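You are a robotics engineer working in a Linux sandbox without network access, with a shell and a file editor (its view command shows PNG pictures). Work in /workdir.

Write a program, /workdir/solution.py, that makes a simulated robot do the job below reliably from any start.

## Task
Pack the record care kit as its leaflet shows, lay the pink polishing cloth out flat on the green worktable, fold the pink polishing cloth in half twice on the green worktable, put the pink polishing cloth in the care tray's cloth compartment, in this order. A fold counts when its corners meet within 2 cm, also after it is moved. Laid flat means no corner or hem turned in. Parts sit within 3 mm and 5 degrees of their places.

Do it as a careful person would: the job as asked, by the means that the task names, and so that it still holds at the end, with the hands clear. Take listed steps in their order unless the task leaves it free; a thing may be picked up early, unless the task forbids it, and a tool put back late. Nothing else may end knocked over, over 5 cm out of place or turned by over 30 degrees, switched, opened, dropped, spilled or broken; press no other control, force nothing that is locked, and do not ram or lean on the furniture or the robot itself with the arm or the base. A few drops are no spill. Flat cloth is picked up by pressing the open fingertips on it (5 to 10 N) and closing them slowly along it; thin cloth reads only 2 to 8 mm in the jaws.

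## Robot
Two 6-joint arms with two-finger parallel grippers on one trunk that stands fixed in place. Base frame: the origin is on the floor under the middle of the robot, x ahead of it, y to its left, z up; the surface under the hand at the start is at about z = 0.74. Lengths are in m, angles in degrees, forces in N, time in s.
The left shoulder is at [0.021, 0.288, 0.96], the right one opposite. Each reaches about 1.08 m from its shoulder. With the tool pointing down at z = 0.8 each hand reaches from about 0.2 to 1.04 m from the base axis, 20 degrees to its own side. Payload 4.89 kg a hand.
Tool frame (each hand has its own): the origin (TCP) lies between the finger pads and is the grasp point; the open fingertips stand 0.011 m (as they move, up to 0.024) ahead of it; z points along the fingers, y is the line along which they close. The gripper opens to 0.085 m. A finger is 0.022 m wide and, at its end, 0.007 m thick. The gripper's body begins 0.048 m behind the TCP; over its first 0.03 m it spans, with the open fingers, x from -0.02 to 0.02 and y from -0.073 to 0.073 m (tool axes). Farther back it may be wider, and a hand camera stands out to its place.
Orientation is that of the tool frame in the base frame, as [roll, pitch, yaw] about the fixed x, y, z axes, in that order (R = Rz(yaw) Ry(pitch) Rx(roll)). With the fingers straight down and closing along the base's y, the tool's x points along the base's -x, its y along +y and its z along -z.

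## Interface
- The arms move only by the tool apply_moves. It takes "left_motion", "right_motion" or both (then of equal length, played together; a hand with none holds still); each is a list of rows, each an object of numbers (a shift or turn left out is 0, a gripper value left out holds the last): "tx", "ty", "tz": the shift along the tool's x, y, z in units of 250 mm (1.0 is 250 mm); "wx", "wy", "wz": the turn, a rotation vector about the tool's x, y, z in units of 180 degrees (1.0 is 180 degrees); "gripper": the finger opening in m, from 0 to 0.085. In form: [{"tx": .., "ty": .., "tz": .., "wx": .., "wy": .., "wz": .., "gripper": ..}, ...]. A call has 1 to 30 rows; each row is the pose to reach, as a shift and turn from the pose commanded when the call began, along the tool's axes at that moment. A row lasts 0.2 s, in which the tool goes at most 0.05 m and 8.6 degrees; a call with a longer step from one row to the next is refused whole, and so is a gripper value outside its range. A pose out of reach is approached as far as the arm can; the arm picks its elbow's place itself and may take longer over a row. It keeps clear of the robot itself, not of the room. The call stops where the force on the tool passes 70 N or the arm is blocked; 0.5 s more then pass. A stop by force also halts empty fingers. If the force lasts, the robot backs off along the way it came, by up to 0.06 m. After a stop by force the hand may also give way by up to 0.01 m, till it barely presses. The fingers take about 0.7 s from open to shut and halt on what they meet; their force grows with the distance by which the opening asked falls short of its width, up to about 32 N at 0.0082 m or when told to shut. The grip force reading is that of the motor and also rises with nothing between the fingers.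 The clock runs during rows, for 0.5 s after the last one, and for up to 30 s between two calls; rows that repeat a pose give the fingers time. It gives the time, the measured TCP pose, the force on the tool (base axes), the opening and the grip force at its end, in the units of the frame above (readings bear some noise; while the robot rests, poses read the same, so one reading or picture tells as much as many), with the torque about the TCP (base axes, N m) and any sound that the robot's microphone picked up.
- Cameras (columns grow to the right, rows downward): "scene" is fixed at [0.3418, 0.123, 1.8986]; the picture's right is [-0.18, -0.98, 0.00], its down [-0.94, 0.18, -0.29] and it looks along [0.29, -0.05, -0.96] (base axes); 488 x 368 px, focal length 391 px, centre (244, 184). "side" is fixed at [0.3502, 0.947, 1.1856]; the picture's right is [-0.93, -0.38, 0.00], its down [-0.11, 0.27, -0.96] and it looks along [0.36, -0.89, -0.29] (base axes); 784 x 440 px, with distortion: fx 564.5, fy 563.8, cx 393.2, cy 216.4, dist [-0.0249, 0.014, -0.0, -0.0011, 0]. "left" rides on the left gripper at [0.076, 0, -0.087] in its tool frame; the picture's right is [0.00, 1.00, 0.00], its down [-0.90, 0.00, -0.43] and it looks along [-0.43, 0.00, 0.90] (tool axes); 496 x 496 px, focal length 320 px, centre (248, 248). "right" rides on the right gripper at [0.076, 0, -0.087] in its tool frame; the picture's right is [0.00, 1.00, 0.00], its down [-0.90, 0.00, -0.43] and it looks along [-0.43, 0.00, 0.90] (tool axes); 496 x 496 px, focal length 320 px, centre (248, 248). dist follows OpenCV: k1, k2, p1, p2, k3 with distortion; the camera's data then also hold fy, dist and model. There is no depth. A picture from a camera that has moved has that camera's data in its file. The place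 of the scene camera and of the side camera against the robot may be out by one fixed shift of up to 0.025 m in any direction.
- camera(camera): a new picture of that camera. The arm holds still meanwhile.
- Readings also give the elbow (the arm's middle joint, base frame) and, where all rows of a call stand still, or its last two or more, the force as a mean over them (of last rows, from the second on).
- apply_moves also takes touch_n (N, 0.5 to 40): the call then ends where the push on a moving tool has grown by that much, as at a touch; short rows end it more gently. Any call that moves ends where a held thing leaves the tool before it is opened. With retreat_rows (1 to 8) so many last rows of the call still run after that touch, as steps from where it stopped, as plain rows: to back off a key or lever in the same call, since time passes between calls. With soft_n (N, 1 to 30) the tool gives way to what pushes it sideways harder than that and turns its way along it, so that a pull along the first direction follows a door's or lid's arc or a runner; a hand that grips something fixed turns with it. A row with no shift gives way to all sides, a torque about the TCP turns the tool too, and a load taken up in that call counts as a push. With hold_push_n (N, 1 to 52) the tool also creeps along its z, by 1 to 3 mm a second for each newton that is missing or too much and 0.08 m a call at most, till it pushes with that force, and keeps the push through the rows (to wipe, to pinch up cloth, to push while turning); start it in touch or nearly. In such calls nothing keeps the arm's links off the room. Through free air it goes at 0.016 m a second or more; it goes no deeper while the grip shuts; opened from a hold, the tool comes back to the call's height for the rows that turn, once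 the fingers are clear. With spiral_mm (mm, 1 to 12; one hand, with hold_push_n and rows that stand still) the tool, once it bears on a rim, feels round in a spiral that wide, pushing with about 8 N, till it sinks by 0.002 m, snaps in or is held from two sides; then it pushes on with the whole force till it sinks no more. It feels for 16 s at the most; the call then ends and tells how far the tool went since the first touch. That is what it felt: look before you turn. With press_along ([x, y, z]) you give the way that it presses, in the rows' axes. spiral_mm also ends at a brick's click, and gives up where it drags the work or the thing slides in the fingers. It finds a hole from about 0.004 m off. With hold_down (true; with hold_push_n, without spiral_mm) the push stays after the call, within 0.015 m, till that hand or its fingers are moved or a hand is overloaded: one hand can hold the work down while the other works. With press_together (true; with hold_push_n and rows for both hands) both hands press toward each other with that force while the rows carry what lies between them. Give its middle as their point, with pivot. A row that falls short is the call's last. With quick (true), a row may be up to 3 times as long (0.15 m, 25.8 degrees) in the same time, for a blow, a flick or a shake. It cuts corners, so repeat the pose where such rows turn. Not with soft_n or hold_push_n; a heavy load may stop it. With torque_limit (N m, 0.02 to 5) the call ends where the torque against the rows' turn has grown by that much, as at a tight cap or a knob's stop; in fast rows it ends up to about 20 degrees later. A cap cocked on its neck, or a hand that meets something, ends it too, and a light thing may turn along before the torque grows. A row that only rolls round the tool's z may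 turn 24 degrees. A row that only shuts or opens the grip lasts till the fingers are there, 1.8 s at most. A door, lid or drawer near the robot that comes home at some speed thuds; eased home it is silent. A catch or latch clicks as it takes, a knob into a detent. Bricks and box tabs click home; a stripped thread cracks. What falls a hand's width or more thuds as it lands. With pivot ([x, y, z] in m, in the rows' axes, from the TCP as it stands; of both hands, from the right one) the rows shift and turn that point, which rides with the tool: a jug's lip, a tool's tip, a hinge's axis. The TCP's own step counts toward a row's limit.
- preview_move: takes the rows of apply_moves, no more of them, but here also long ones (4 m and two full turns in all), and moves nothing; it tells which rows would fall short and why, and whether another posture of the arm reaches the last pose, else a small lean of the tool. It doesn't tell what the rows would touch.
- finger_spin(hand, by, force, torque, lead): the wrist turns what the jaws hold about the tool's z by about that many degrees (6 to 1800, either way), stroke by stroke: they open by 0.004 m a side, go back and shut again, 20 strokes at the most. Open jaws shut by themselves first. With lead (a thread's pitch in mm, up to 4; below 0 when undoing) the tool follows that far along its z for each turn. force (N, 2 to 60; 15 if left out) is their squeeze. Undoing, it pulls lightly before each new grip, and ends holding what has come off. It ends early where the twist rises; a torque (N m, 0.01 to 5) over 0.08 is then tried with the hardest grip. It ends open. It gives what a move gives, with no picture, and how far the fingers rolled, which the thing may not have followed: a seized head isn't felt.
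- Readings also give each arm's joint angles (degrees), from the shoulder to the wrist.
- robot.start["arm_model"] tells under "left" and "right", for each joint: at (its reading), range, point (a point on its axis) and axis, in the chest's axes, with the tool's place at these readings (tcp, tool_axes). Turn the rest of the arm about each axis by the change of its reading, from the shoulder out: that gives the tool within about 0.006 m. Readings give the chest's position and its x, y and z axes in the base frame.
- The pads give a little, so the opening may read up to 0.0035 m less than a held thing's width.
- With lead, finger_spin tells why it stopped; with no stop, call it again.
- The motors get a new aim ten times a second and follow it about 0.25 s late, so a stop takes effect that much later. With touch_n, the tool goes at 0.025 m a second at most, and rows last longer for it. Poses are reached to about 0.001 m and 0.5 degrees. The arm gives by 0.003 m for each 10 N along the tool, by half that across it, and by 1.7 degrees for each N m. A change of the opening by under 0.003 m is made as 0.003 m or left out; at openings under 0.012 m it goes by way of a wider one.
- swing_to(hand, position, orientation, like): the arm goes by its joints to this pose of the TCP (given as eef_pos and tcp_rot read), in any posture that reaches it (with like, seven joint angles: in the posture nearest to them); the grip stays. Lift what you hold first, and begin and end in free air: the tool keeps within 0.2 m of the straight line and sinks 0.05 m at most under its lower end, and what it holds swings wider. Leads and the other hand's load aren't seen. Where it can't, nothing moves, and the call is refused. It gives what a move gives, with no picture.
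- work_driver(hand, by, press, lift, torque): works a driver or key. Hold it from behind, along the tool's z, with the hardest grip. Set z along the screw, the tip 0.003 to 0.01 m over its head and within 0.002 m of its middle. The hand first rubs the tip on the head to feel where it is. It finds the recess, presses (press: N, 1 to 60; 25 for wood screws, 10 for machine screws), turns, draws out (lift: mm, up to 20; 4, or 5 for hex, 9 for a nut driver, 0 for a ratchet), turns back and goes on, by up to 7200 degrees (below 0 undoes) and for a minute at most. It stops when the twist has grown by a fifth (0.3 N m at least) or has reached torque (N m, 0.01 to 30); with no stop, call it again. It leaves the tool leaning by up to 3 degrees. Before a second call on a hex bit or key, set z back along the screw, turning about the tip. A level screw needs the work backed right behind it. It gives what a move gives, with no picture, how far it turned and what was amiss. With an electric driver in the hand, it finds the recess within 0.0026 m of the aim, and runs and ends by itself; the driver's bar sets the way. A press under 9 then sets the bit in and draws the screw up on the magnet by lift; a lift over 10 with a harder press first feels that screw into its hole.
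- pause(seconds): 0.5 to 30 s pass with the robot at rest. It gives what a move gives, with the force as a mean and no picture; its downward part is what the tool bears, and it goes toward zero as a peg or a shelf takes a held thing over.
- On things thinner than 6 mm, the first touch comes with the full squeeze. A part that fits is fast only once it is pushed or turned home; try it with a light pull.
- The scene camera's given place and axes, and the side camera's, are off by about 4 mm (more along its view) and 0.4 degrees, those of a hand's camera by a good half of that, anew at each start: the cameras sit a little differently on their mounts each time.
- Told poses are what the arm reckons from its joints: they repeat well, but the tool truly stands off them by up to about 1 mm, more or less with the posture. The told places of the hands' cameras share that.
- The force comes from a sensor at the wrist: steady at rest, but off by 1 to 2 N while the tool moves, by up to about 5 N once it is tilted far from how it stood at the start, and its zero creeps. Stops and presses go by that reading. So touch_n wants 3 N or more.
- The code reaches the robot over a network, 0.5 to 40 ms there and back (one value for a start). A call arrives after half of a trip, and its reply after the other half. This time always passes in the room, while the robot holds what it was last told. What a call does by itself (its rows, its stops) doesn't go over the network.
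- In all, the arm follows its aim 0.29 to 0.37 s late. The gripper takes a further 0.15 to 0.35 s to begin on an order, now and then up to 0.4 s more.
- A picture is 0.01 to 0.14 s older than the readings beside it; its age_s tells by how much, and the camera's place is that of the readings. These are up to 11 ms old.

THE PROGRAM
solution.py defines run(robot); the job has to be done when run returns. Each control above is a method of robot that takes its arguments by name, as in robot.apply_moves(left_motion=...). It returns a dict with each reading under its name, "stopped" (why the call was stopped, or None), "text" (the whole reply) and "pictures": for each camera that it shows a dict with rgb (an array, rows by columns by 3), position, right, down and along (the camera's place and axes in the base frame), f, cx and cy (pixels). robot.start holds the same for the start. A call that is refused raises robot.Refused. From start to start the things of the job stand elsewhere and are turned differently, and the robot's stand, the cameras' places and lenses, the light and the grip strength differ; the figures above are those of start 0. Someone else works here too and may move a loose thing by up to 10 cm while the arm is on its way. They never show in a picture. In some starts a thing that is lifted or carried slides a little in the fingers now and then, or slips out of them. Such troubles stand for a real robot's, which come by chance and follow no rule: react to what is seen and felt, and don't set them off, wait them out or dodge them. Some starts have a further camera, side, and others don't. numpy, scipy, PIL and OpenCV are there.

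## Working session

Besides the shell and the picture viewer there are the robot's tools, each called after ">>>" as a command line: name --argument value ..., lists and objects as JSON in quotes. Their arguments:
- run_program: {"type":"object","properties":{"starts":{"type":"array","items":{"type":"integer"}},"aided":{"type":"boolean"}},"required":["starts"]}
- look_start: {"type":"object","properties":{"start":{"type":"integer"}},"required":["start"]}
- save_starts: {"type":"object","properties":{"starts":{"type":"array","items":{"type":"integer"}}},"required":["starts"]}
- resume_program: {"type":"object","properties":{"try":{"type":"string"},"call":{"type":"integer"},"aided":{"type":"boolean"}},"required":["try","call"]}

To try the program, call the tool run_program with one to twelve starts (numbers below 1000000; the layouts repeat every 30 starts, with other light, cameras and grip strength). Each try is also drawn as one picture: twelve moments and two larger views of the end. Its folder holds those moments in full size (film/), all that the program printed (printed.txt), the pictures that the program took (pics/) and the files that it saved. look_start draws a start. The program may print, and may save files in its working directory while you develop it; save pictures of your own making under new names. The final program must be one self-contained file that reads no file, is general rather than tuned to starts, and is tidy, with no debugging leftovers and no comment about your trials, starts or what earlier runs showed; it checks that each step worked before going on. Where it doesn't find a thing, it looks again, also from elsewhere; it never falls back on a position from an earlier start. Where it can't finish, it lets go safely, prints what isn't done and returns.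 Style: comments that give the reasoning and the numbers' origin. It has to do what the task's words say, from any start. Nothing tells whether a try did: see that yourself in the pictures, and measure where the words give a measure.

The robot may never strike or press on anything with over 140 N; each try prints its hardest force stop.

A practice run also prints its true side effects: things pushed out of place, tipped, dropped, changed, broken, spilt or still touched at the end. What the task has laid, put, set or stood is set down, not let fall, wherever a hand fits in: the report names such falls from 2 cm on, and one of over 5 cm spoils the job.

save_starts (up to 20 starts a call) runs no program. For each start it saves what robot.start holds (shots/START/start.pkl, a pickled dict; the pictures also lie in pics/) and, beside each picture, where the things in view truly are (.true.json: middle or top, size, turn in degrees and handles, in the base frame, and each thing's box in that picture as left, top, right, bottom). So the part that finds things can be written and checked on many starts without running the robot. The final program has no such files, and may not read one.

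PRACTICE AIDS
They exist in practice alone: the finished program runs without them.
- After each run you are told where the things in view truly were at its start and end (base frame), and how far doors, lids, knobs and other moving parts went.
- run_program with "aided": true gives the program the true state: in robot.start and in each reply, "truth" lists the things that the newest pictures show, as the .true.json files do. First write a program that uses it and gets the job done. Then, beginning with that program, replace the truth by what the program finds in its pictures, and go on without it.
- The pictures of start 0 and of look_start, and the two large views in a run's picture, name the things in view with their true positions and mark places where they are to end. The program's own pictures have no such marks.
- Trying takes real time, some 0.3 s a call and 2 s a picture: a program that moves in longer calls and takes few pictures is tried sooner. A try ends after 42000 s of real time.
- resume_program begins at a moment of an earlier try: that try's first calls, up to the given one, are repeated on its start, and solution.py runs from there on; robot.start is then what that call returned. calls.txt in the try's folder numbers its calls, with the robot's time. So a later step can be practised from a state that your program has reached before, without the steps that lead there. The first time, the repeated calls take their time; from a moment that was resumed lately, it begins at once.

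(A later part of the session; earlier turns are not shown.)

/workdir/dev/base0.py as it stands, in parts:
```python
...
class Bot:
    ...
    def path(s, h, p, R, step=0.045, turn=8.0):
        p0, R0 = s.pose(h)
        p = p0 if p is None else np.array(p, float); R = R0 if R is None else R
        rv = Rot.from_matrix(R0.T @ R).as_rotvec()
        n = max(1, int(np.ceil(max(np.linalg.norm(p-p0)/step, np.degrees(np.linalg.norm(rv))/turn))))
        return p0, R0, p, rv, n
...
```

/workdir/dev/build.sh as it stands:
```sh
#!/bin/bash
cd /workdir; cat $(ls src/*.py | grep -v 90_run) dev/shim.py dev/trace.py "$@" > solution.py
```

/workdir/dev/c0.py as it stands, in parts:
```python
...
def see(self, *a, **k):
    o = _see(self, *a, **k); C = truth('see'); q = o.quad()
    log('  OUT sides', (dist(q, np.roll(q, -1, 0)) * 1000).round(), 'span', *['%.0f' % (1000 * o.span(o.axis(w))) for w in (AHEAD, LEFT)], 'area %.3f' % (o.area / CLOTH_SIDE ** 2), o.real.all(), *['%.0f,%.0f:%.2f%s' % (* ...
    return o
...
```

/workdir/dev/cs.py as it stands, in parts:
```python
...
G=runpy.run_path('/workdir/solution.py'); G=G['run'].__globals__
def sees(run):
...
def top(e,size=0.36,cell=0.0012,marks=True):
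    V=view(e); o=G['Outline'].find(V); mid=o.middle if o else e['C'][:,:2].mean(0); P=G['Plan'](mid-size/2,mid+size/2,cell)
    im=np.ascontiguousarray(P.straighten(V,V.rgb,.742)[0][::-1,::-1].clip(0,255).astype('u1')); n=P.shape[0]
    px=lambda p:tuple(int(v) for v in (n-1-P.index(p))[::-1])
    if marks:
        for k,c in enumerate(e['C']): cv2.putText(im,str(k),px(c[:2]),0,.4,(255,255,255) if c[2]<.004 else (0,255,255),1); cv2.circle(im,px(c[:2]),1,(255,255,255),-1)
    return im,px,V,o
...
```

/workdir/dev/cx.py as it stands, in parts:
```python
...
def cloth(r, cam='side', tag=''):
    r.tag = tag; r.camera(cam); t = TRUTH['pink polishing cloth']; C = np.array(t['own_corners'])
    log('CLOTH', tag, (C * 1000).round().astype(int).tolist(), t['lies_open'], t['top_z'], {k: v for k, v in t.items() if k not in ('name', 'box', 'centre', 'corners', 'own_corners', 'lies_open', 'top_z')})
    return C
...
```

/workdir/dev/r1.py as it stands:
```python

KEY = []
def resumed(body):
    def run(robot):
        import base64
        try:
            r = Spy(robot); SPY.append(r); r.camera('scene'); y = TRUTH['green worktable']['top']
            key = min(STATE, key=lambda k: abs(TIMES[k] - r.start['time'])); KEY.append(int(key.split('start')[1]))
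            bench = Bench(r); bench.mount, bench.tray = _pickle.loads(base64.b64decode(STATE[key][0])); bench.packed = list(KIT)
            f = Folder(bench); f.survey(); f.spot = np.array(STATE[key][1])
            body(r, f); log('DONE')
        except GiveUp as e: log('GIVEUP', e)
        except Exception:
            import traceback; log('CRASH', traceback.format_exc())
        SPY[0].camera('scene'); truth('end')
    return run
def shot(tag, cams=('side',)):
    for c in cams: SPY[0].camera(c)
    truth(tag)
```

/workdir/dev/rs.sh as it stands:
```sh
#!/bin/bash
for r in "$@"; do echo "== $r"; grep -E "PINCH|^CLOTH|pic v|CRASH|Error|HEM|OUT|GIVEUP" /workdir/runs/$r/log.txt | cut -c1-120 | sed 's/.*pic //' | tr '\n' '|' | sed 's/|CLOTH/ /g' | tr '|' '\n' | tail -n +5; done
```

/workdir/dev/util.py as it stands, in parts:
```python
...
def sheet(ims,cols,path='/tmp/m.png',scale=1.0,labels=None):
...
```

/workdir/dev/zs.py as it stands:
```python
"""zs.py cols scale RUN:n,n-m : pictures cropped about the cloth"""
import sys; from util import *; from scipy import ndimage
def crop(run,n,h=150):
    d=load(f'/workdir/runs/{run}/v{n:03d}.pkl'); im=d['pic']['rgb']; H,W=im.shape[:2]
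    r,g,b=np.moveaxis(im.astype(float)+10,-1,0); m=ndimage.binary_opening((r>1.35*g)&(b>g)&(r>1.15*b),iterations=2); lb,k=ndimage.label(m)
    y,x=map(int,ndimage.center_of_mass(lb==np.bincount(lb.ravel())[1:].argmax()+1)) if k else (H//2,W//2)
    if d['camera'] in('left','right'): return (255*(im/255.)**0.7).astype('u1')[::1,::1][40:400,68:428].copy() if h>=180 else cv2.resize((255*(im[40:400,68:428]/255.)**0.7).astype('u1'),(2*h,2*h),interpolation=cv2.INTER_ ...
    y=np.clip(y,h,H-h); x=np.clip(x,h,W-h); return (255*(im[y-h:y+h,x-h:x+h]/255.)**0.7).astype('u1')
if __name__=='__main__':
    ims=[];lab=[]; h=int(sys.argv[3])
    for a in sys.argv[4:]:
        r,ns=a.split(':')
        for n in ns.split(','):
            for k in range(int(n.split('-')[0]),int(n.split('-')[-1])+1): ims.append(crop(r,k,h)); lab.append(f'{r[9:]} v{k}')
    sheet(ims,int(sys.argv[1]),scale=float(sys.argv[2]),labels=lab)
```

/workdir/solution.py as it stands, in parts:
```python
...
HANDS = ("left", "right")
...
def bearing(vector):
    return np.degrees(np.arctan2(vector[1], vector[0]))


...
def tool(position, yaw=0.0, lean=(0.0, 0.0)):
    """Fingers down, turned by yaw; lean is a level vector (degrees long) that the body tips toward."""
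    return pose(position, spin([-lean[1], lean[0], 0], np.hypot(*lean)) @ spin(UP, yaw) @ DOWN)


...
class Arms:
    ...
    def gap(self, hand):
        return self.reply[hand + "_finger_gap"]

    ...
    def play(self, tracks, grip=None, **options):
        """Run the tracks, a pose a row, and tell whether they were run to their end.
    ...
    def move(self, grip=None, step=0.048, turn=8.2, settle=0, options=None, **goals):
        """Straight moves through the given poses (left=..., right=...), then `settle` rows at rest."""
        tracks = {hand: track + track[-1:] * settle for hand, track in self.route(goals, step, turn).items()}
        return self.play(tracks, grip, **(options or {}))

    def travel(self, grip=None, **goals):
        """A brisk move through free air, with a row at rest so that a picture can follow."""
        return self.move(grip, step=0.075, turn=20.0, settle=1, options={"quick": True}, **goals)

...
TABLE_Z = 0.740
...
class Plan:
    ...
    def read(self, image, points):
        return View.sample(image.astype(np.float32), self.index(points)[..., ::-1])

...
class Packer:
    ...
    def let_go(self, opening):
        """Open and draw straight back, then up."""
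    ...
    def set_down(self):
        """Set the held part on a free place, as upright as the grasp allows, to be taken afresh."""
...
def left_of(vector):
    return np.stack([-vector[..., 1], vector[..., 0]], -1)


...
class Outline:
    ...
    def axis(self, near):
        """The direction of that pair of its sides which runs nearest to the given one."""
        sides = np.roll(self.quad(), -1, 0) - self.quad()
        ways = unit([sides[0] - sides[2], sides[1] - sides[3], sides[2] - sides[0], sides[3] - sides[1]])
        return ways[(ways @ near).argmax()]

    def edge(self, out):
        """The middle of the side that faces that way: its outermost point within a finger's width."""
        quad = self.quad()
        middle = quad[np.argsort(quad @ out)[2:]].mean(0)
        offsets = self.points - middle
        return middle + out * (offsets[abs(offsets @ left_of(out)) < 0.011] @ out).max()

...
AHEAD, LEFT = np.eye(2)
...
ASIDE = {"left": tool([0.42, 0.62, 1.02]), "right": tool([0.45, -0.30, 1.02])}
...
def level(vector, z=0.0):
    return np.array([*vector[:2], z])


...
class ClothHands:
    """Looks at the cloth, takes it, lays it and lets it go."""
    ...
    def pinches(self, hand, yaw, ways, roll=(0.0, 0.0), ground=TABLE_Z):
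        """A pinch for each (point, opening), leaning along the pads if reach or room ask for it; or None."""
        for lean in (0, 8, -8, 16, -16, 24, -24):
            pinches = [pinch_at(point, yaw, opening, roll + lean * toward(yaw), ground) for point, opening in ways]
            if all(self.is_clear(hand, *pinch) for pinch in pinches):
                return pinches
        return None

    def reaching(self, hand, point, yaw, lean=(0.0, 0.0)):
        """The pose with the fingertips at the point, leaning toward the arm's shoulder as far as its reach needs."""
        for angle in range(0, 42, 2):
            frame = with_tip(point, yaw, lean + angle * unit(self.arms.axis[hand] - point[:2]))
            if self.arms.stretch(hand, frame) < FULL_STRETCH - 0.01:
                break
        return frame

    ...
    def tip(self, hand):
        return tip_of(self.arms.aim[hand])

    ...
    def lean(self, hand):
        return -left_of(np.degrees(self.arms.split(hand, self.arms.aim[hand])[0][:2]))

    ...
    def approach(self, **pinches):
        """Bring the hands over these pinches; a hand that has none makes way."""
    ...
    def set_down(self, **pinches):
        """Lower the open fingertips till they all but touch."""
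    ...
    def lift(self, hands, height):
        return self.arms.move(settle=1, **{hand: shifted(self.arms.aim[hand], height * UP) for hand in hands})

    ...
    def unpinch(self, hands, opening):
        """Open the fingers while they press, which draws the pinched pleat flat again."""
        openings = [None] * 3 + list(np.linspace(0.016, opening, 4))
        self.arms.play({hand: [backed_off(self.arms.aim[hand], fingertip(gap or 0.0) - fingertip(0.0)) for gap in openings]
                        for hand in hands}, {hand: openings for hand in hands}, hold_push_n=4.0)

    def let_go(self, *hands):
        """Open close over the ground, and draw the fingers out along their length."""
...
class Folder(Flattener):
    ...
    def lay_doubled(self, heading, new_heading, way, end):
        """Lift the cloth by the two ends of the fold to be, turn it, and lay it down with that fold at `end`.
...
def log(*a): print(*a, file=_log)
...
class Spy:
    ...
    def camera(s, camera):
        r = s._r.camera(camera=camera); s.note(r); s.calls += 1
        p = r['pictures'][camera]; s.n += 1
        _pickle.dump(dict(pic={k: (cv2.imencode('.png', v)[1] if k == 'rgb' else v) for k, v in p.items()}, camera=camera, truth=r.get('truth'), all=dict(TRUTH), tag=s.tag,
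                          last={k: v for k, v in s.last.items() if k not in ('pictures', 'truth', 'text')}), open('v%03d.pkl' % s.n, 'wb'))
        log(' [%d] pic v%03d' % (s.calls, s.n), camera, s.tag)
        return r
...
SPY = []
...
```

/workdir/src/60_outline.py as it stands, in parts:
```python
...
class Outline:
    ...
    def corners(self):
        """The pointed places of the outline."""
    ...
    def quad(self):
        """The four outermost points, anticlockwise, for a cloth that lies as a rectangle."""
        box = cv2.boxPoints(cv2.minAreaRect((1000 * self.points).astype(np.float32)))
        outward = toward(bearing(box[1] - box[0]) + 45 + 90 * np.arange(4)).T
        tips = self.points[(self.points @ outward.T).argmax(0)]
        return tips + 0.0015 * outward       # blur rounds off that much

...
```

```bash
cd /workdir; dev/rs.sh 043_start11; cd dev; python zs.py 4 1 180 043_start11:6-11,12,14
```

```text
== 043_start11
v005 right   see 440,177,8 686,243,3 687,243,1 437,176,3 open 0.52 top 8 d 255 2 259 6 x 256 258
  OUT sides [127. 259. 129. 255.] span 259 131 area 0.505 True 473,54:0.83- 688,245:0.78*2 720,122:0.76- 437,178:0.75*3
HEM [0.5617 0.2128] [0.596  0.0895]
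v006 left   down 440,177,8 686,243,3 687,243,1 437,176,3 open 0.52 top 8 d 255 2 259 6 x 256 258
v007 left   dragged 445,172,8 686,237,3 687,237,1 442,172,3 open 0.51 top 8 d 250 2 253 6 x 251 253
v008 left   pressed 446,171,7 687,235,3 688,235,1 443,171,3 open 0.52 top 7 d 249 2 253 5 x 250 252
v009 left   moved 446,171,7 688,233,3 689,234,1 443,171,3 open 0.52 top 7 d 250 2 254 5 x 251 253
  PINCH l 567,197 g46 lean16 -> 2.7; r 594,101 g46 lean0 -> 4.0;
v010 left   up 472,177,8 663,227,3 664,229,1 468,175,3 open 0.41 top 58 d 197 3 203 7 x 199 202
v011 left 
v012 right 
v013 scene   hanging 637,226,30 676,238,34 661,229,19 643,220,18 open 0.1 top 152 d 41 23 20 15 x 27 41
v014 scene   letgo 576,220,1 602,215,6 604,217,1 598,220,1 open 0.26 top 23 d 27 6 7 22 x 28 8
v015 right   see 570,222,1 597,219,6 599,221,1 592,223,1 open 0.27 top 26 d 28 6 7 22 x 29 8
  OUT sides [127. 126. 128. 131.] span 134 139 area 0.264 True 598,223:0.78*2 641,101:0.75- 480,182:0.63- 516,58:0.61-
v016 scene   end 570,222,1 597,219,6 599,221,1 592,223,1 open 0.27 top 26 d 28 6 7 22 x 29 8
```

View /tmp/m.png

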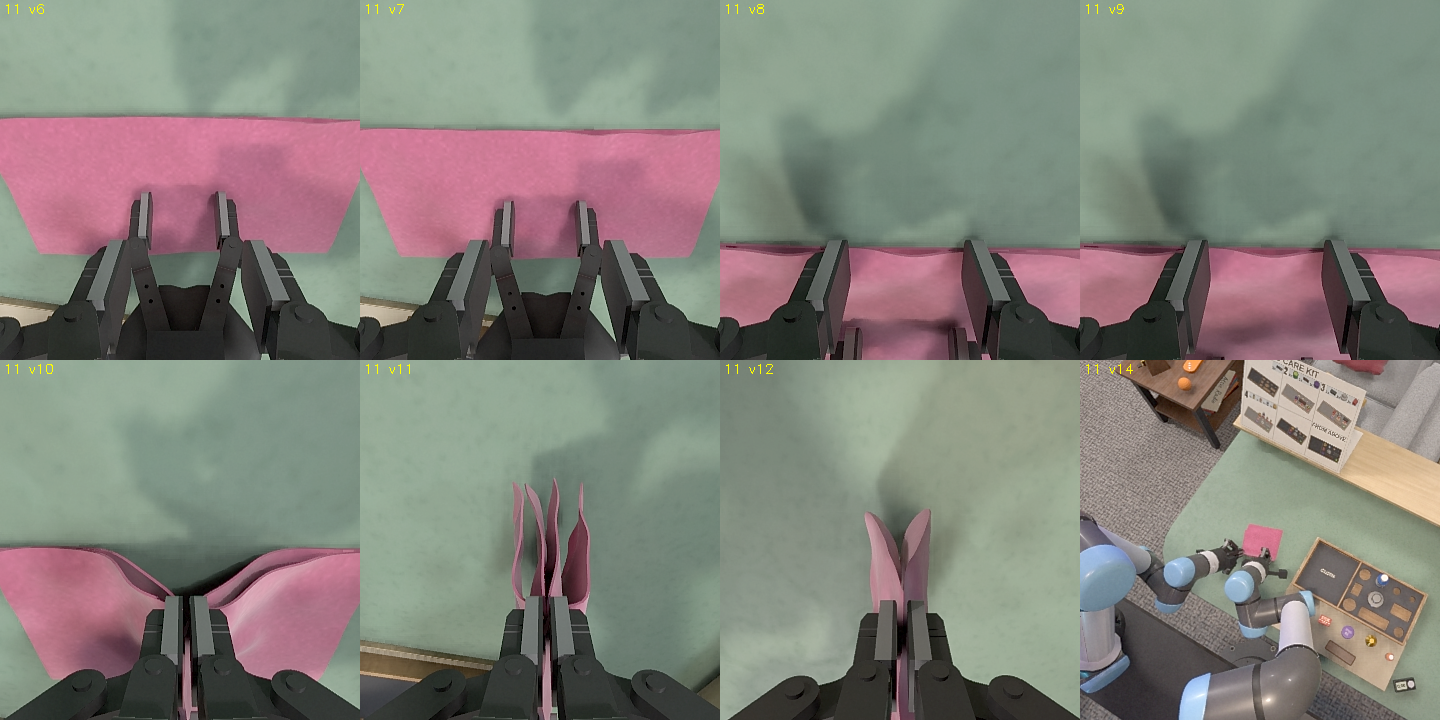

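```bash
cd /workdir; cat > dev/f4.py <<'E'
def trial(self, cloth, lean, inset, force, opening, rows):
    out = cloth.axis(LEFT); heading = bearing(out); A = self.arms; hem = cloth.edge(out)
    left = self.pinches("left", heading - 180, [(hem - (inset + 0.011 * np.cos(np.radians(lean))) * out, opening)], lean * out)[0]
    self.approach(left=left); self.set_down(left=left)
    steps = [None] * 3 + [g * (g > 0.012) for g in np.linspace(opening, 0, rows + 1)[1:]]
    A.play({'left': [A.aim['left']] * len(steps)}, {'left': steps}, hold_push_n=force)
    self.lift(['left'], 0.022); log('  PINCH', lean, inset, force, opening, rows, '->', A.gap('left')); shot('up', ('left',))
    self.lift(['left'], -0.018); self.unpinch(['left'], opening + 0.004); self.lift(['left'], 0.03)
def body(r, f):
    for args in ((38, 0.0, 7, 0.046, 5), (0, -0.008, 20, 0.046, 5), (38, -0.003, 7, 0.056, 5), (0, -0.008, 7, 0.066, 2), (16, 0.0, 2.5, 0.046, 5)):
        trial(f, f.see((0.33, 0.4)), *args)
    f.see((0.33, 0.4))
run = resumed(body)
E
dev/build.sh dev/c0.py dev/state2.py dev/r1.py dev/f4.py; python -c "
import ast; ast.parse(open('/workdir/solution.py').read())"
```

```text
(no output)
```

>>> resume_program --try "040_start11" --call 135 --aided true

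```text
start 11: the program ran to its end; ended at 361 s after 82 calls; force stops 0; side effects: none; picture: runs/044_start11/film.png
truly, at the start (base frame, m): record care tray middle [0.577, -0.25, 0.761], turned -90.0 degrees; blue cleaner bottle middle [0.436, -0.035, 0.796], turned -85.0 degrees; orange cleaner bottle middle [0.43, -0.435, 0.776], turned -93.0 degrees; yellow stylus brush middle [0.423, -0.119, 0.774], turned -46.0 degrees; silver record weight middle [0.347, -0.067, 0.768], turned -121.0 degrees; black stylus scale middle [0.378, -0.516, 0.751], turned -52.0 degrees; walnut record brush middle [0.365, -0.29, 0.765], turned -94.0 degrees; green bubble level middle [0.375, -0.145, 0.76], turned 12.0 degrees; brass spindle adapter middle [0.446, -0.362, 0.765], turned -82.0 degrees; red stylus box middle [0.43, -0.198, 0.762], turned -85.0 degrees; purple stylus gel pot middle [0.433, -0.282, 0.762], turned -95.0 degrees; pink polishing cloth middle [0.63, 0.334, 0.758], its own corners [[0.693, 0.438, 0.741], [0.646, 0.35, 0.741], [0.704, 0.257, 0.741], [0.524, 0.328, 0.741]], 35% lying open; green worktable top [0.62, -0.23, 0.74], turned -90.0 degrees; care tray's cloth compartment top [0.577, -0.129, 0.755], turned -90.0 degrees; beige work board middle [0.505, -0.25, 0.744], turned -90.0 degrees; care kit leaflet middle [0.992, 0.211, 0.975], turned -90.0 degrees
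truly, at the end (base frame, m): record care tray middle [0.577, -0.25, 0.761], turned -90.0 degrees; blue cleaner bottle middle [0.635, -0.304, 0.802], turned -67.0 degrees; orange cleaner bottle middle [0.43, -0.435, 0.776], turned -93.0 degrees; yellow stylus brush middle [0.423, -0.119, 0.774], turned -46.0 degrees; silver record weight middle [0.575, -0.315, 0.774], turned -124.0 degrees; black stylus scale middle [0.378, -0.516, 0.751], turned -52.0 degrees; walnut record brush middle [0.365, -0.29, 0.765], turned -94.0 degrees; green bubble level middle [0.375, -0.145, 0.76], turned 12.0 degrees; brass spindle adapter middle [0.446, -0.362, 0.765], turned -82.0 degrees; red stylus box middle [0.43, -0.198, 0.762], turned -85.0 degrees; purple stylus gel pot middle [0.433, -0.282, 0.762], turned -95.0 degrees; pink polishing cloth middle [0.574, 0.154, 0.745], its own corners [[0.457, 0.197, 0.747], [0.64, 0.246, 0.743], [0.659, 0.248, 0.741], [0.456, 0.194, 0.742]], 47% lying open; green worktable top [0.62, -0.23, 0.74], turned -90.0 degrees; care tray's cloth compartment top [0.577, -0.129, 0.755], turned -90.0 degrees; care kit leaflet middle [0.992, 0.211, 0.975], turned -90.0 degrees
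```

```bash
cd /workdir; dev/rs.sh 044_start11 | grep -v OUT; cd dev; python zs.py 5 0.85 180 044_start11:6,8,10,12,14,7,9,11,13,15
```

```text
== 044_start11
v005 right   see 440,177,8 686,243,3 687,243,1 437,176,3 open 0.52 top 8 d 255 2 259 6 x 256 258
  PINCH 38 0.0 7 0.046 5 -> 0.0023
v006 left   up 460,197,7 664,245,4 678,245,1 443,181,5 open 0.49 top 39 d 210 14 244 23 x 223 230
v007 right   see 448,182,9 673,242,5 685,242,1 439,176,5 open 0.51 top 19 d 233 13 255 12 x 245 243
  PINCH 0 -0.008 20 0.046 5 -> 0.0036
v008 left   up 472,208,8 643,248,3 661,249,1 461,197,4 open 0.46 top 42 d 176 18 207 16 x 194 189
v009 right   see 449,186,8 670,243,4 685,242,1 440,175,4 open 0.51 top 22 d 228 15 254 15 x 243 240
  PINCH 38 -0.003 7 0.056 5 -> 0.0032
v010 left   up 473,202,7 641,244,2 661,246,1 459,190,4 open 0.46 top 48 d 173 20 210 19 x 193 190
v011 right   see 452,180,8 666,239,3 685,238,1 442,170,4 open 0.51 top 26 d 222 19 252 15 x 240 234
  PINCH 0 -0.008 7 0.066 2 -> 0.0032
v012 left   up 488,214,7 616,247,1 640,252,1 473,203,4 open 0.43 top 54 d 132 25 174 19 x 157 150
v013 right   see 459,194,8 635,248,2 657,250,1 456,192,3 open 0.47 top 38 d 184 22 209 6 x 206 188
  PINCH 16 0.0 2.5 0.046 5 -> 0.004
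v014 left   up 486,219,6 608,244,1 634,251,1 481,213,2 open 0.41 top 60 d 125 27 158 9 x 152 131
v015 right   see 457,197,7 640,246,3 659,248,1 456,194,2 open 0.47 top 33 d 189 19 210 6 x 208 191
v016 scene   end 457,197,7 640,246,3 659,248,1 456,194,2 open 0.47 top 33 d 189 19 210 6 x 208 191
```

View /tmp/m.png

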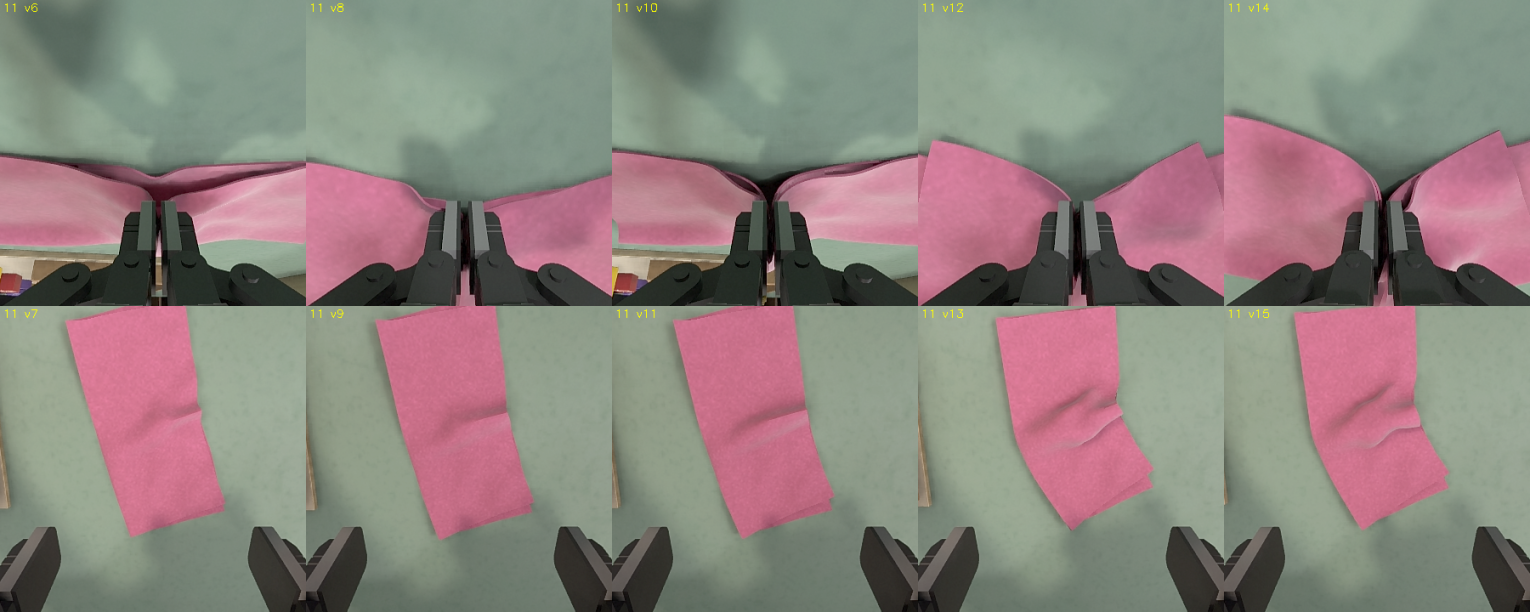

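```bash
cd /workdir; cat > dev/f3.py <<'E'
def fold_twice(self, cloth):
    out = cloth.axis(LEFT); heading, way = bearing(out), left_of(out); A = self.arms
    hem, fold = cloth.edge(out), cloth.edge(-out)
    left = self.pinches("left", heading - 180, [(hem - 0.005 * out, 0.046)])[0]
    right = self.pinches("right", heading, [(fold + 0.009 * out, 0.046)], -4 * out)[0]
    self.approach(left=left, right=right); self.set_down(left=left, right=right)
    steps = [None] * 4 + [g * (g > 0.012) for g in np.linspace(0.046, 0, 6)[1:]]
    A.play({h: [A.aim[h]] * len(steps) for h in HANDS}, {h: steps for h in HANDS}, hold_push_n=20.0)
    self.lift(HANDS, 0.022); log('  PINCH', A.gap('left'), A.gap('right')); shot('up', ('left',))
    self.lay_doubled(heading, heading, way, self.spot + 0.07 * way); shot('down', ('left',)); self.let_go(*HANDS)
def drape(self, hands, way, length, drag, lean=0.0, ground=TABLE_Z, low=0.006):
    shot('hanging', ('left',)); tracks = {}
    for hand in hands:
        start, yaw, splay = self.tip(hand)[:2], self.yaw(hand), left_of(way) * (self.lean(hand) @ left_of(way))
        marks = [(share, (length + 0.6 * drag) * share) for share in np.linspace(0.1, 1, 10)] + [(1, length + drag)]
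        tracks[hand] = [self.reaching(hand, level(start + way * run, ground + low + (length - low) * (1 - share) ** 1.15),
                                      yaw, splay + lean * share * way) for share, run in marks]
    for part in (slice(0, 3), slice(3, 6), slice(6, 9), slice(9, 11)):
        self.arms.move(step=0.03, **{h: t[part] for h, t in tracks.items()}); SPY[0].camera('left'); shot('drape', ('side',))
    return True
ClothHands.drape = drape
def body(r, f):
    fold_twice(f, f.see((0.33, 0.4))); cloth = f.see((0.3, 0.4), z=TABLE_Z + 0.004)
    f.arms.travel(right=ASIDE['right']); f.arms.travel(left=tool(level(cloth.edge(cloth.axis(LEFT)) + 0.05 * LEFT, 0.82), -75, 50 * LEFT)); shot('end', ('left',))
run = resumed(body)
E
dev/build.sh dev/c0.py dev/state2.py dev/r1.py dev/f3.py; python -c "
import ast; ast.parse(open('/workdir/solution.py').read())"
```

```text
(no output)
```

>>> resume_program --try "040_start14" --call 137 --aided true

```text
start 14: the program ran to its end; ended at 267 s after 46 calls; force stops 0; side effects: none; picture: runs/045_start14/film.png
truly, at the start (base frame, m): record care tray middle [0.577, -0.2, 0.761], turned -90.0 degrees; blue cleaner bottle middle [0.499, 0.072, 0.788], turned 157.0 degrees; orange cleaner bottle middle [0.43, -0.385, 0.776], turned -93.0 degrees; yellow stylus brush middle [0.455, -0.069, 0.774], turned -170.0 degrees; silver record weight middle [0.339, 0.038, 0.765], turned -123.0 degrees; black stylus scale middle [0.41, -0.473, 0.751], turned -160.0 degrees; walnut record brush middle [0.367, -0.273, 0.765], turned -95.0 degrees; green bubble level middle [0.345, -0.073, 0.76], turned 27.0 degrees; brass spindle adapter middle [0.43, -0.31, 0.765], turned -88.0 degrees; red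 stylus box middle [0.417, -0.058, 0.762], turned 87.0 degrees; purple stylus gel pot middle [0.433, -0.232, 0.762], turned -95.0 degrees; pink polishing cloth middle [0.677, 0.337, 0.759], its own corners [[0.638, 0.427, 0.741], [0.691, 0.357, 0.741], [0.776, 0.324, 0.741], [0.628, 0.289, 0.741]], 28% lying open; green worktable top [0.62, -0.18, 0.74], turned -90.0 degrees; care tray's cloth compartment top [0.577, -0.079, 0.755], turned -90.0 degrees; beige work board middle [0.505, -0.2, 0.744], turned -90.0 degrees
truly, at the end (base frame, m): record care tray middle [0.577, -0.2, 0.761], turned -90.0 degrees; blue cleaner bottle middle [0.635, -0.255, 0.802], turned 170.0 degrees; orange cleaner bottle middle [0.43, -0.385, 0.776], turned -93.0 degrees; yellow stylus brush middle [0.455, -0.069, 0.774], turned -170.0 degrees; silver record weight middle [0.575, -0.265, 0.774], turned -123.0 degrees; black stylus scale middle [0.41, -0.473, 0.751], turned -160.0 degrees; walnut record brush middle [0.367, -0.273, 0.765], turned -95.0 degrees; green bubble level middle [0.345, -0.073, 0.76], turned 27.0 degrees; brass spindle adapter middle [0.43, -0.31, 0.765], turned -88.0 degrees; red stylus box middle [0.417, -0.058, 0.762], turned 87.0 degrees; purple stylus gel pot middle [0.433, -0.232, 0.762], turned -95.0 degrees; pink polishing cloth middle [0.563, 0.199, 0.745], its own corners [[0.605, 0.276, 0.744], [0.613, 0.268, 0.745], [0.609, 0.266, 0.741], [0.599, 0.269, 0.741]], 27% lying open; green worktable top [0.62, -0.18, 0.74], turned -90.0 degrees; care tray's cloth compartment top [0.577, -0.079, 0.755], turned -90.0 degrees; beige work board middle [0.505, -0.2, 0.744], turned -90.0 degrees
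```

```bash
cd /workdir; dev/rs.sh 045_start14 | grep -vE "^v0[0-9]+ left $"; cd dev; python zs.py 4 0.9 180 045_start14:7,8,9,11,13,15,20,19
```

```text
== 045_start14
v005 right 
v006 right   see 690,295,2 689,291,1 446,225,2 445,226,3 open 0.51 top 13 d 4 252 2 255 x 254 253
  OUT sides [130. 255. 125. 257.] span 261 138 area 0.503 True 691,294:0.73*0 446,226:0.56*3 722,168:0.41- 472,102:0.41-
  PINCH 0.0031 0.0031
v007 left   up 672,292,1 674,289,1 462,230,2 463,232,3 open 0.45 top 34 d 4 220 2 217 x 219 219
v008 left   hanging 670,292,29 667,283,26 637,265,25 634,276,31 open 0.09 top 153 d 10 35 13 39 x 43 34
v010 side   drape 677,288,2 662,275,16 630,263,1 627,275,1 open 0.16 top 97 d 24 37 12 52 x 53 38
v012 side   drape 667,286,1 646,278,2 643,272,1 627,276,1 open 0.24 top 62 d 22 7 16 41 x 28 19
v014 side   drape 635,281,2 641,274,2 638,270,1 625,274,1 open 0.26 top 28 d 9 5 14 12 x 11 16
v016 side   drape 603,276,2 609,268,3 606,266,1 596,269,1 open 0.26 top 22 d 10 4 10 10 x 10 13
v017 left   down 603,276,2 609,268,3 606,266,1 596,269,1 open 0.26 top 22 d 10 4 10 10 x 10 13
v018 scene   letgo 603,276,2 609,268,3 606,266,1 596,269,1 open 0.26 top 22 d 10 4 10 10 x 10 13
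v019 right   see 605,276,4 613,268,5 609,266,1 599,269,1 open 0.27 top 21 d 11 6 10 10 x 11 15
  OUT sides [130. 130. 126. 131.] span 135 134 area 0.265 True 608,276:0.70*0 482,242:0.63- 513,120:0.61- 641,149:0.56-
v020 left   end 605,276,4 613,268,5 609,266,1 599,269,1 open 0.27 top 21 d 11 6 10 10 x 11 15
v021 scene   end 605,276,4 613,268,5 609,266,1 599,269,1 open 0.27 top 21 d 11 6 10 10 x 11 15
```

View /tmp/m.png

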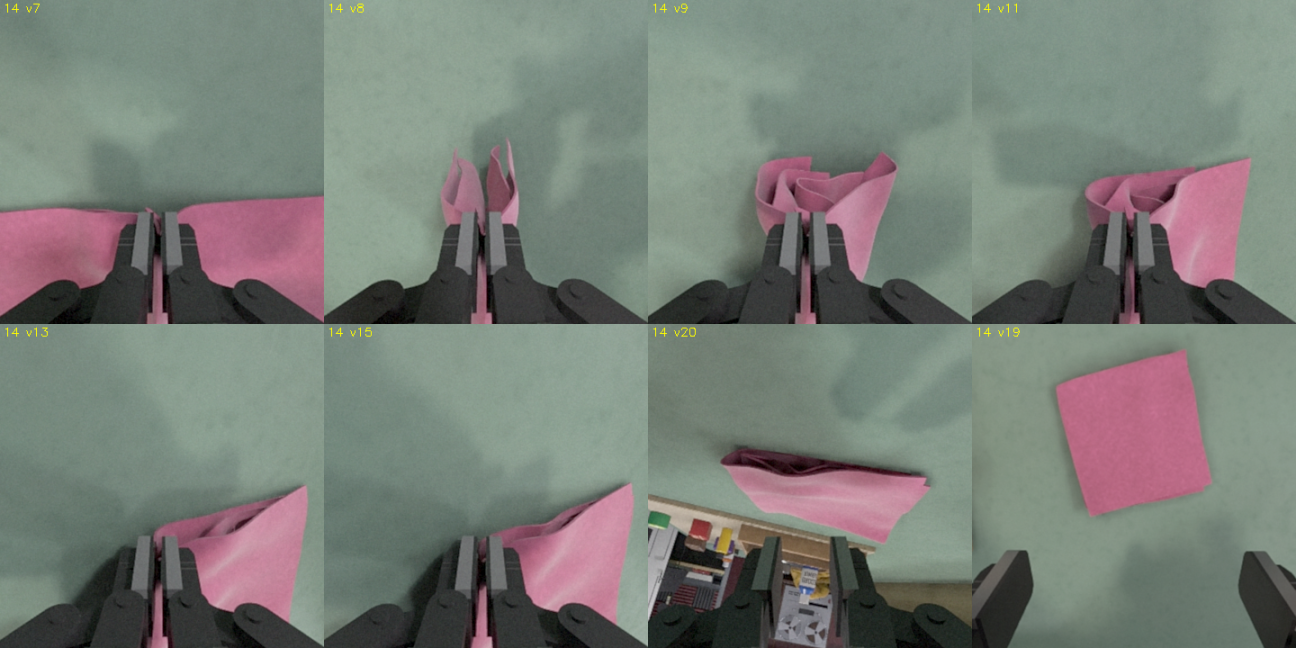

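```bash
cd /workdir/dev; cat cs.py util.py | cut -c1-240
```

```text
"""cs.py: all 'see' results of runs, straightened, with true corners.  cs.py cols first last RUN..."""
import sys,re,runpy,pickle; from util import *
G=runpy.run_path('/workdir/solution.py'); G=G['run'].__globals__
def sees(run):
    out=[];pic=None;L=open(f'/workdir/runs/{run}/log.txt').read().split('\n')
    try: mount=pickle.load(open(f'/workdir/runs/{run}/mount.pkl','rb'))[0]
    except Exception: mount={}
    for i,l in enumerate(L):
        m=re.search(r'pic v(\d+) (left|right)',l)
        if m: pic=int(m[1])
        if l.startswith('CLOTH see'):
            C=np.array([[float(x) for x in c.split(',')] for c in l.split()[2:6]])/1000
            act=next((x for x in L[i+1:] if x.startswith(('> ','FLAT','CLOTH see'))),'')
            out.append(dict(run=run,pic=pic,C=C,open=float(l.split()[7]),act=act,mount=mount))
    return out
def view(e):
    d=load(f"/workdir/runs/{e['run']}/v{e['pic']:03d}.pkl"); return G['View'](d['pic'],e['mount'].get(d['camera'],np.eye(4)),d['last'].get(d['camera']+'_finger_gap',.085))
def top(e,size=0.36,cell=0.0012,marks=True):
    V=view(e); o=G['Outline'].find(V); mid=o.middle if o else e['C'][:,:2].mean(0); P=G['Plan'](mid-size/2,mid+size/2,cell)
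    im=np.ascontiguousarray(P.straighten(V,V.rgb,.742)[0][::-1,::-1].clip(0,255).astype('u1')); n=P.shape[0]
    px=lambda p:tuple(int(v) for v in (n-1-P.index(p))[::-1])
    if marks:
        for k,c in enumerate(e['C']): cv2.putText(im,str(k),px(c[:2]),0,.4,(255,255,255) if c[2]<.004 else (0,255,255),1); cv2.circle(im,px(c[:2]),1,(255,255,255),-1)
    return im,px,V,o
if __name__=='__main__':
    cols,a,b=map(int,sys.argv[1:4]); ims=[];lab=[]
    for run in sys.argv[4:]:
        S=sees(run)
        for k in range(a,b+1):
            if k<len(S): ims.append(top(S[k])[0]); lab.append(f"{run[9:]}#{k} {S[k]['open']} {S[k]['act'][2:9]}")
            elif b-a+1==cols: ims.append(np.zeros((10,10,3),'u1')); lab.append('')
    sheet(ims,cols,labels=lab)
import pickle,glob,sys,numpy as np,cv2
def load(f):
    d=pickle.load(open(f,'rb')); d['pic']['rgb']=cv2.imdecode(d['pic']['rgb'],1); return d
def views(run): return [load(f) for f in sorted(glob.glob(f'/workdir/runs/{run}/v*.pkl'))]
def sheet(ims,cols,path='/tmp/m.png',scale=1.0,labels=None):
    h=max(i.shape[0] for i in ims); w=max(i.shape[1] for i in ims); rows=-(-len(ims)//cols)
    out=np.zeros((rows*h,cols*w,3),'u1')
    for k,i in enumerate(ims):
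        i=np.ascontiguousarray(i if i.ndim==3 else np.dstack([i]*3)).astype('u1').copy()
        if labels: cv2.putText(i,str(labels[k]),(3,13),0,.45,(255,255,0),1)
        out[k//cols*h:k//cols*h+i.shape[0],k%cols*w:k%cols*w+i.shape[1]]=i
    if scale!=1: out=cv2.resize(out,None,fx=scale,fy=scale,interpolation=cv2.INTER_AREA if scale<1 else cv2.INTER_CUBIC)
    cv2.imwrite(path,out[...,::-1])
```

```bash
cd /workdir/dev; cat > flat.py <<'E'
"""flat.py PREFIX...: measures of the nearly open states, and their pictures"""
from cs import *; import os
rows=[]
for pre in sys.argv[2:]:
  for d in sorted(glob.glob(f'/workdir/runs/{pre}_start*')):
    run=os.path.basename(d)
    for k,e in enumerate(sees(run)):
        if e['open']<float(sys.argv[1]): continue
        im,px,V,o=top(e,0.33,0.00155,False); q=o.quad(); S=G['dist'](q,np.roll(q,-1,0)); cs=o.corners()
        near=[min(cs,key=lambda c:G['dist'](c.tip,t)) for t in q]
        off=[G['dist'](e['C'][:,:2],t).min()*1000 for t in q]
        ang=[c.angle if G['dist'](c.tip,t)<.008 else 180 for c,t in zip(near,q)]
        box=cv2.minAreaRect((1000*o.points).astype('f4'))[1]
        rows.append((o.area/.255**2,(255*np.clip((im/255.-.1)*1.35,0,1)).astype('u1'),f"{run[1:3]}/{run[9:]}#{k} {o.area/.255**2:.2f} {S.min()*1000:.0f} o{max(off):.0f}",
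            f"{run[1:3]}/{run[9:]}#{k} {e['open']:.2f} a{o.area/.255**2:.3f} s{S.min()*1000:.0f} ang{min(ang):.0f}-{max(ang):.0f} ch{min(c.chance for c in near):.2f} off{max(off):.0f} z{e['C'][:,2].max()*1000:.0f}"))
rows.sort(key=lambda r:-r[0])
for i in range(0,len(rows),2): print(' | '.join(r[3] for r in rows[i:i+2]))
sheet([r[1] for r in rows[:35]],7,labels=[r[2] for r in rows[:35]])
E
python flat.py 0.88 036 037 040
```

```text
40/11#5 0.99 a0.979 s250 ang83-89 ch0.48 off3 z6 | 37/2#2 0.99 a0.976 s250 ang80-99 ch0.53 off1 z4
40/9#7 0.97 a0.975 s250 ang86-93 ch0.63 off4 z7 | 37/21#2 0.99 a0.974 s241 ang71-94 ch0.52 off4 z9
37/7#2 0.98 a0.970 s240 ang81-91 ch0.51 off4 z6 | 37/21#1 0.98 a0.969 s249 ang82-102 ch0.60 off2 z9
37/4#2 0.97 a0.967 s244 ang81-101 ch0.30 off3 z3 | 40/9#2 0.99 a0.965 s238 ang85-94 ch0.59 off5 z1
40/14#5 0.95 a0.964 s241 ang88-102 ch0.47 off2 z2 | 40/9#4 0.97 a0.963 s247 ang70-93 ch0.52 off5 z3
40/14#3 0.97 a0.961 s236 ang84-100 ch0.43 off2 z2 | 40/5#2 0.97 a0.961 s239 ang84-98 ch0.32 off3 z4
37/8#2 0.97 a0.958 s245 ang56-93 ch0.43 off3 z8 | 37/3#2 0.97 a0.958 s239 ang81-89 ch0.59 off3 z3
40/16#2 0.96 a0.956 s237 ang78-98 ch0.38 off8 z1 | 40/14#2 0.96 a0.955 s240 ang81-100 ch0.35 off2 z2
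40/9#6 0.96 a0.950 s236 ang76-92 ch0.58 off5 z8 | 40/14#4 0.94 a0.935 s237 ang87-96 ch0.46 off2 z1
40/23#2 0.94 a0.932 s241 ang49-87 ch0.42 off3 z15 | 37/2#3 0.93 a0.930 s244 ang80-100 ch0.45 off2 z5
40/11#4 0.94 a0.929 s236 ang83-99 ch0.51 off2 z8 | 40/20#2 0.93 a0.917 s222 ang50-99 ch0.60 off3 z5
36/2#2 0.93 a0.914 s234 ang44-100 ch0.52 off2 z7 | 37/13#1 0.94 a0.912 s224 ang79-97 ch0.48 off4 z5
36/16#4 0.91 a0.909 s238 ang54-133 ch0.17 off19 z7 | 40/12#8 0.90 a0.896 s210 ang68-95 ch0.42 off30 z8
40/20#4 0.90 a0.893 s230 ang66-88 ch0.63 off12 z30 | 37/9#2 0.91 a0.893 s229 ang79-85 ch0.43 off16 z1
36/12#5 0.89 a0.891 s219 ang70-97 ch0.23 off13 z8 | 37/23#2 0.90 a0.886 s232 ang32-101 ch0.50 off15 z7
37/16#2 0.88 a0.885 s223 ang57-97 ch0.33 off16 z1 | 37/0#3 0.91 a0.884 s231 ang83-97 ch0.63 off3 z1
40/11#3 0.90 a0.884 s223 ang69-99 ch0.35 off8 z5 | 37/0#2 0.90 a0.881 s234 ang50-98 ch0.61 off3 z2
36/1#2 0.89 a0.880 s219 ang71-86 ch0.47 off24 z1 | 36/6#5 0.88 a0.877 s226 ang46-101 ch0.52 off8 z13
40/26#2 0.88 a0.870 s230 ang26-98 ch0.64 off10 z2 | 40/1#2 0.89 a0.868 s221 ang75-84 ch0.52 off14 z1
36/23#2 0.88 a0.863 s232 ang28-90 ch0.28 off10 z10 | 40/9#5 0.88 a0.861 s187 ang89-91 ch0.56 off4 z2
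```

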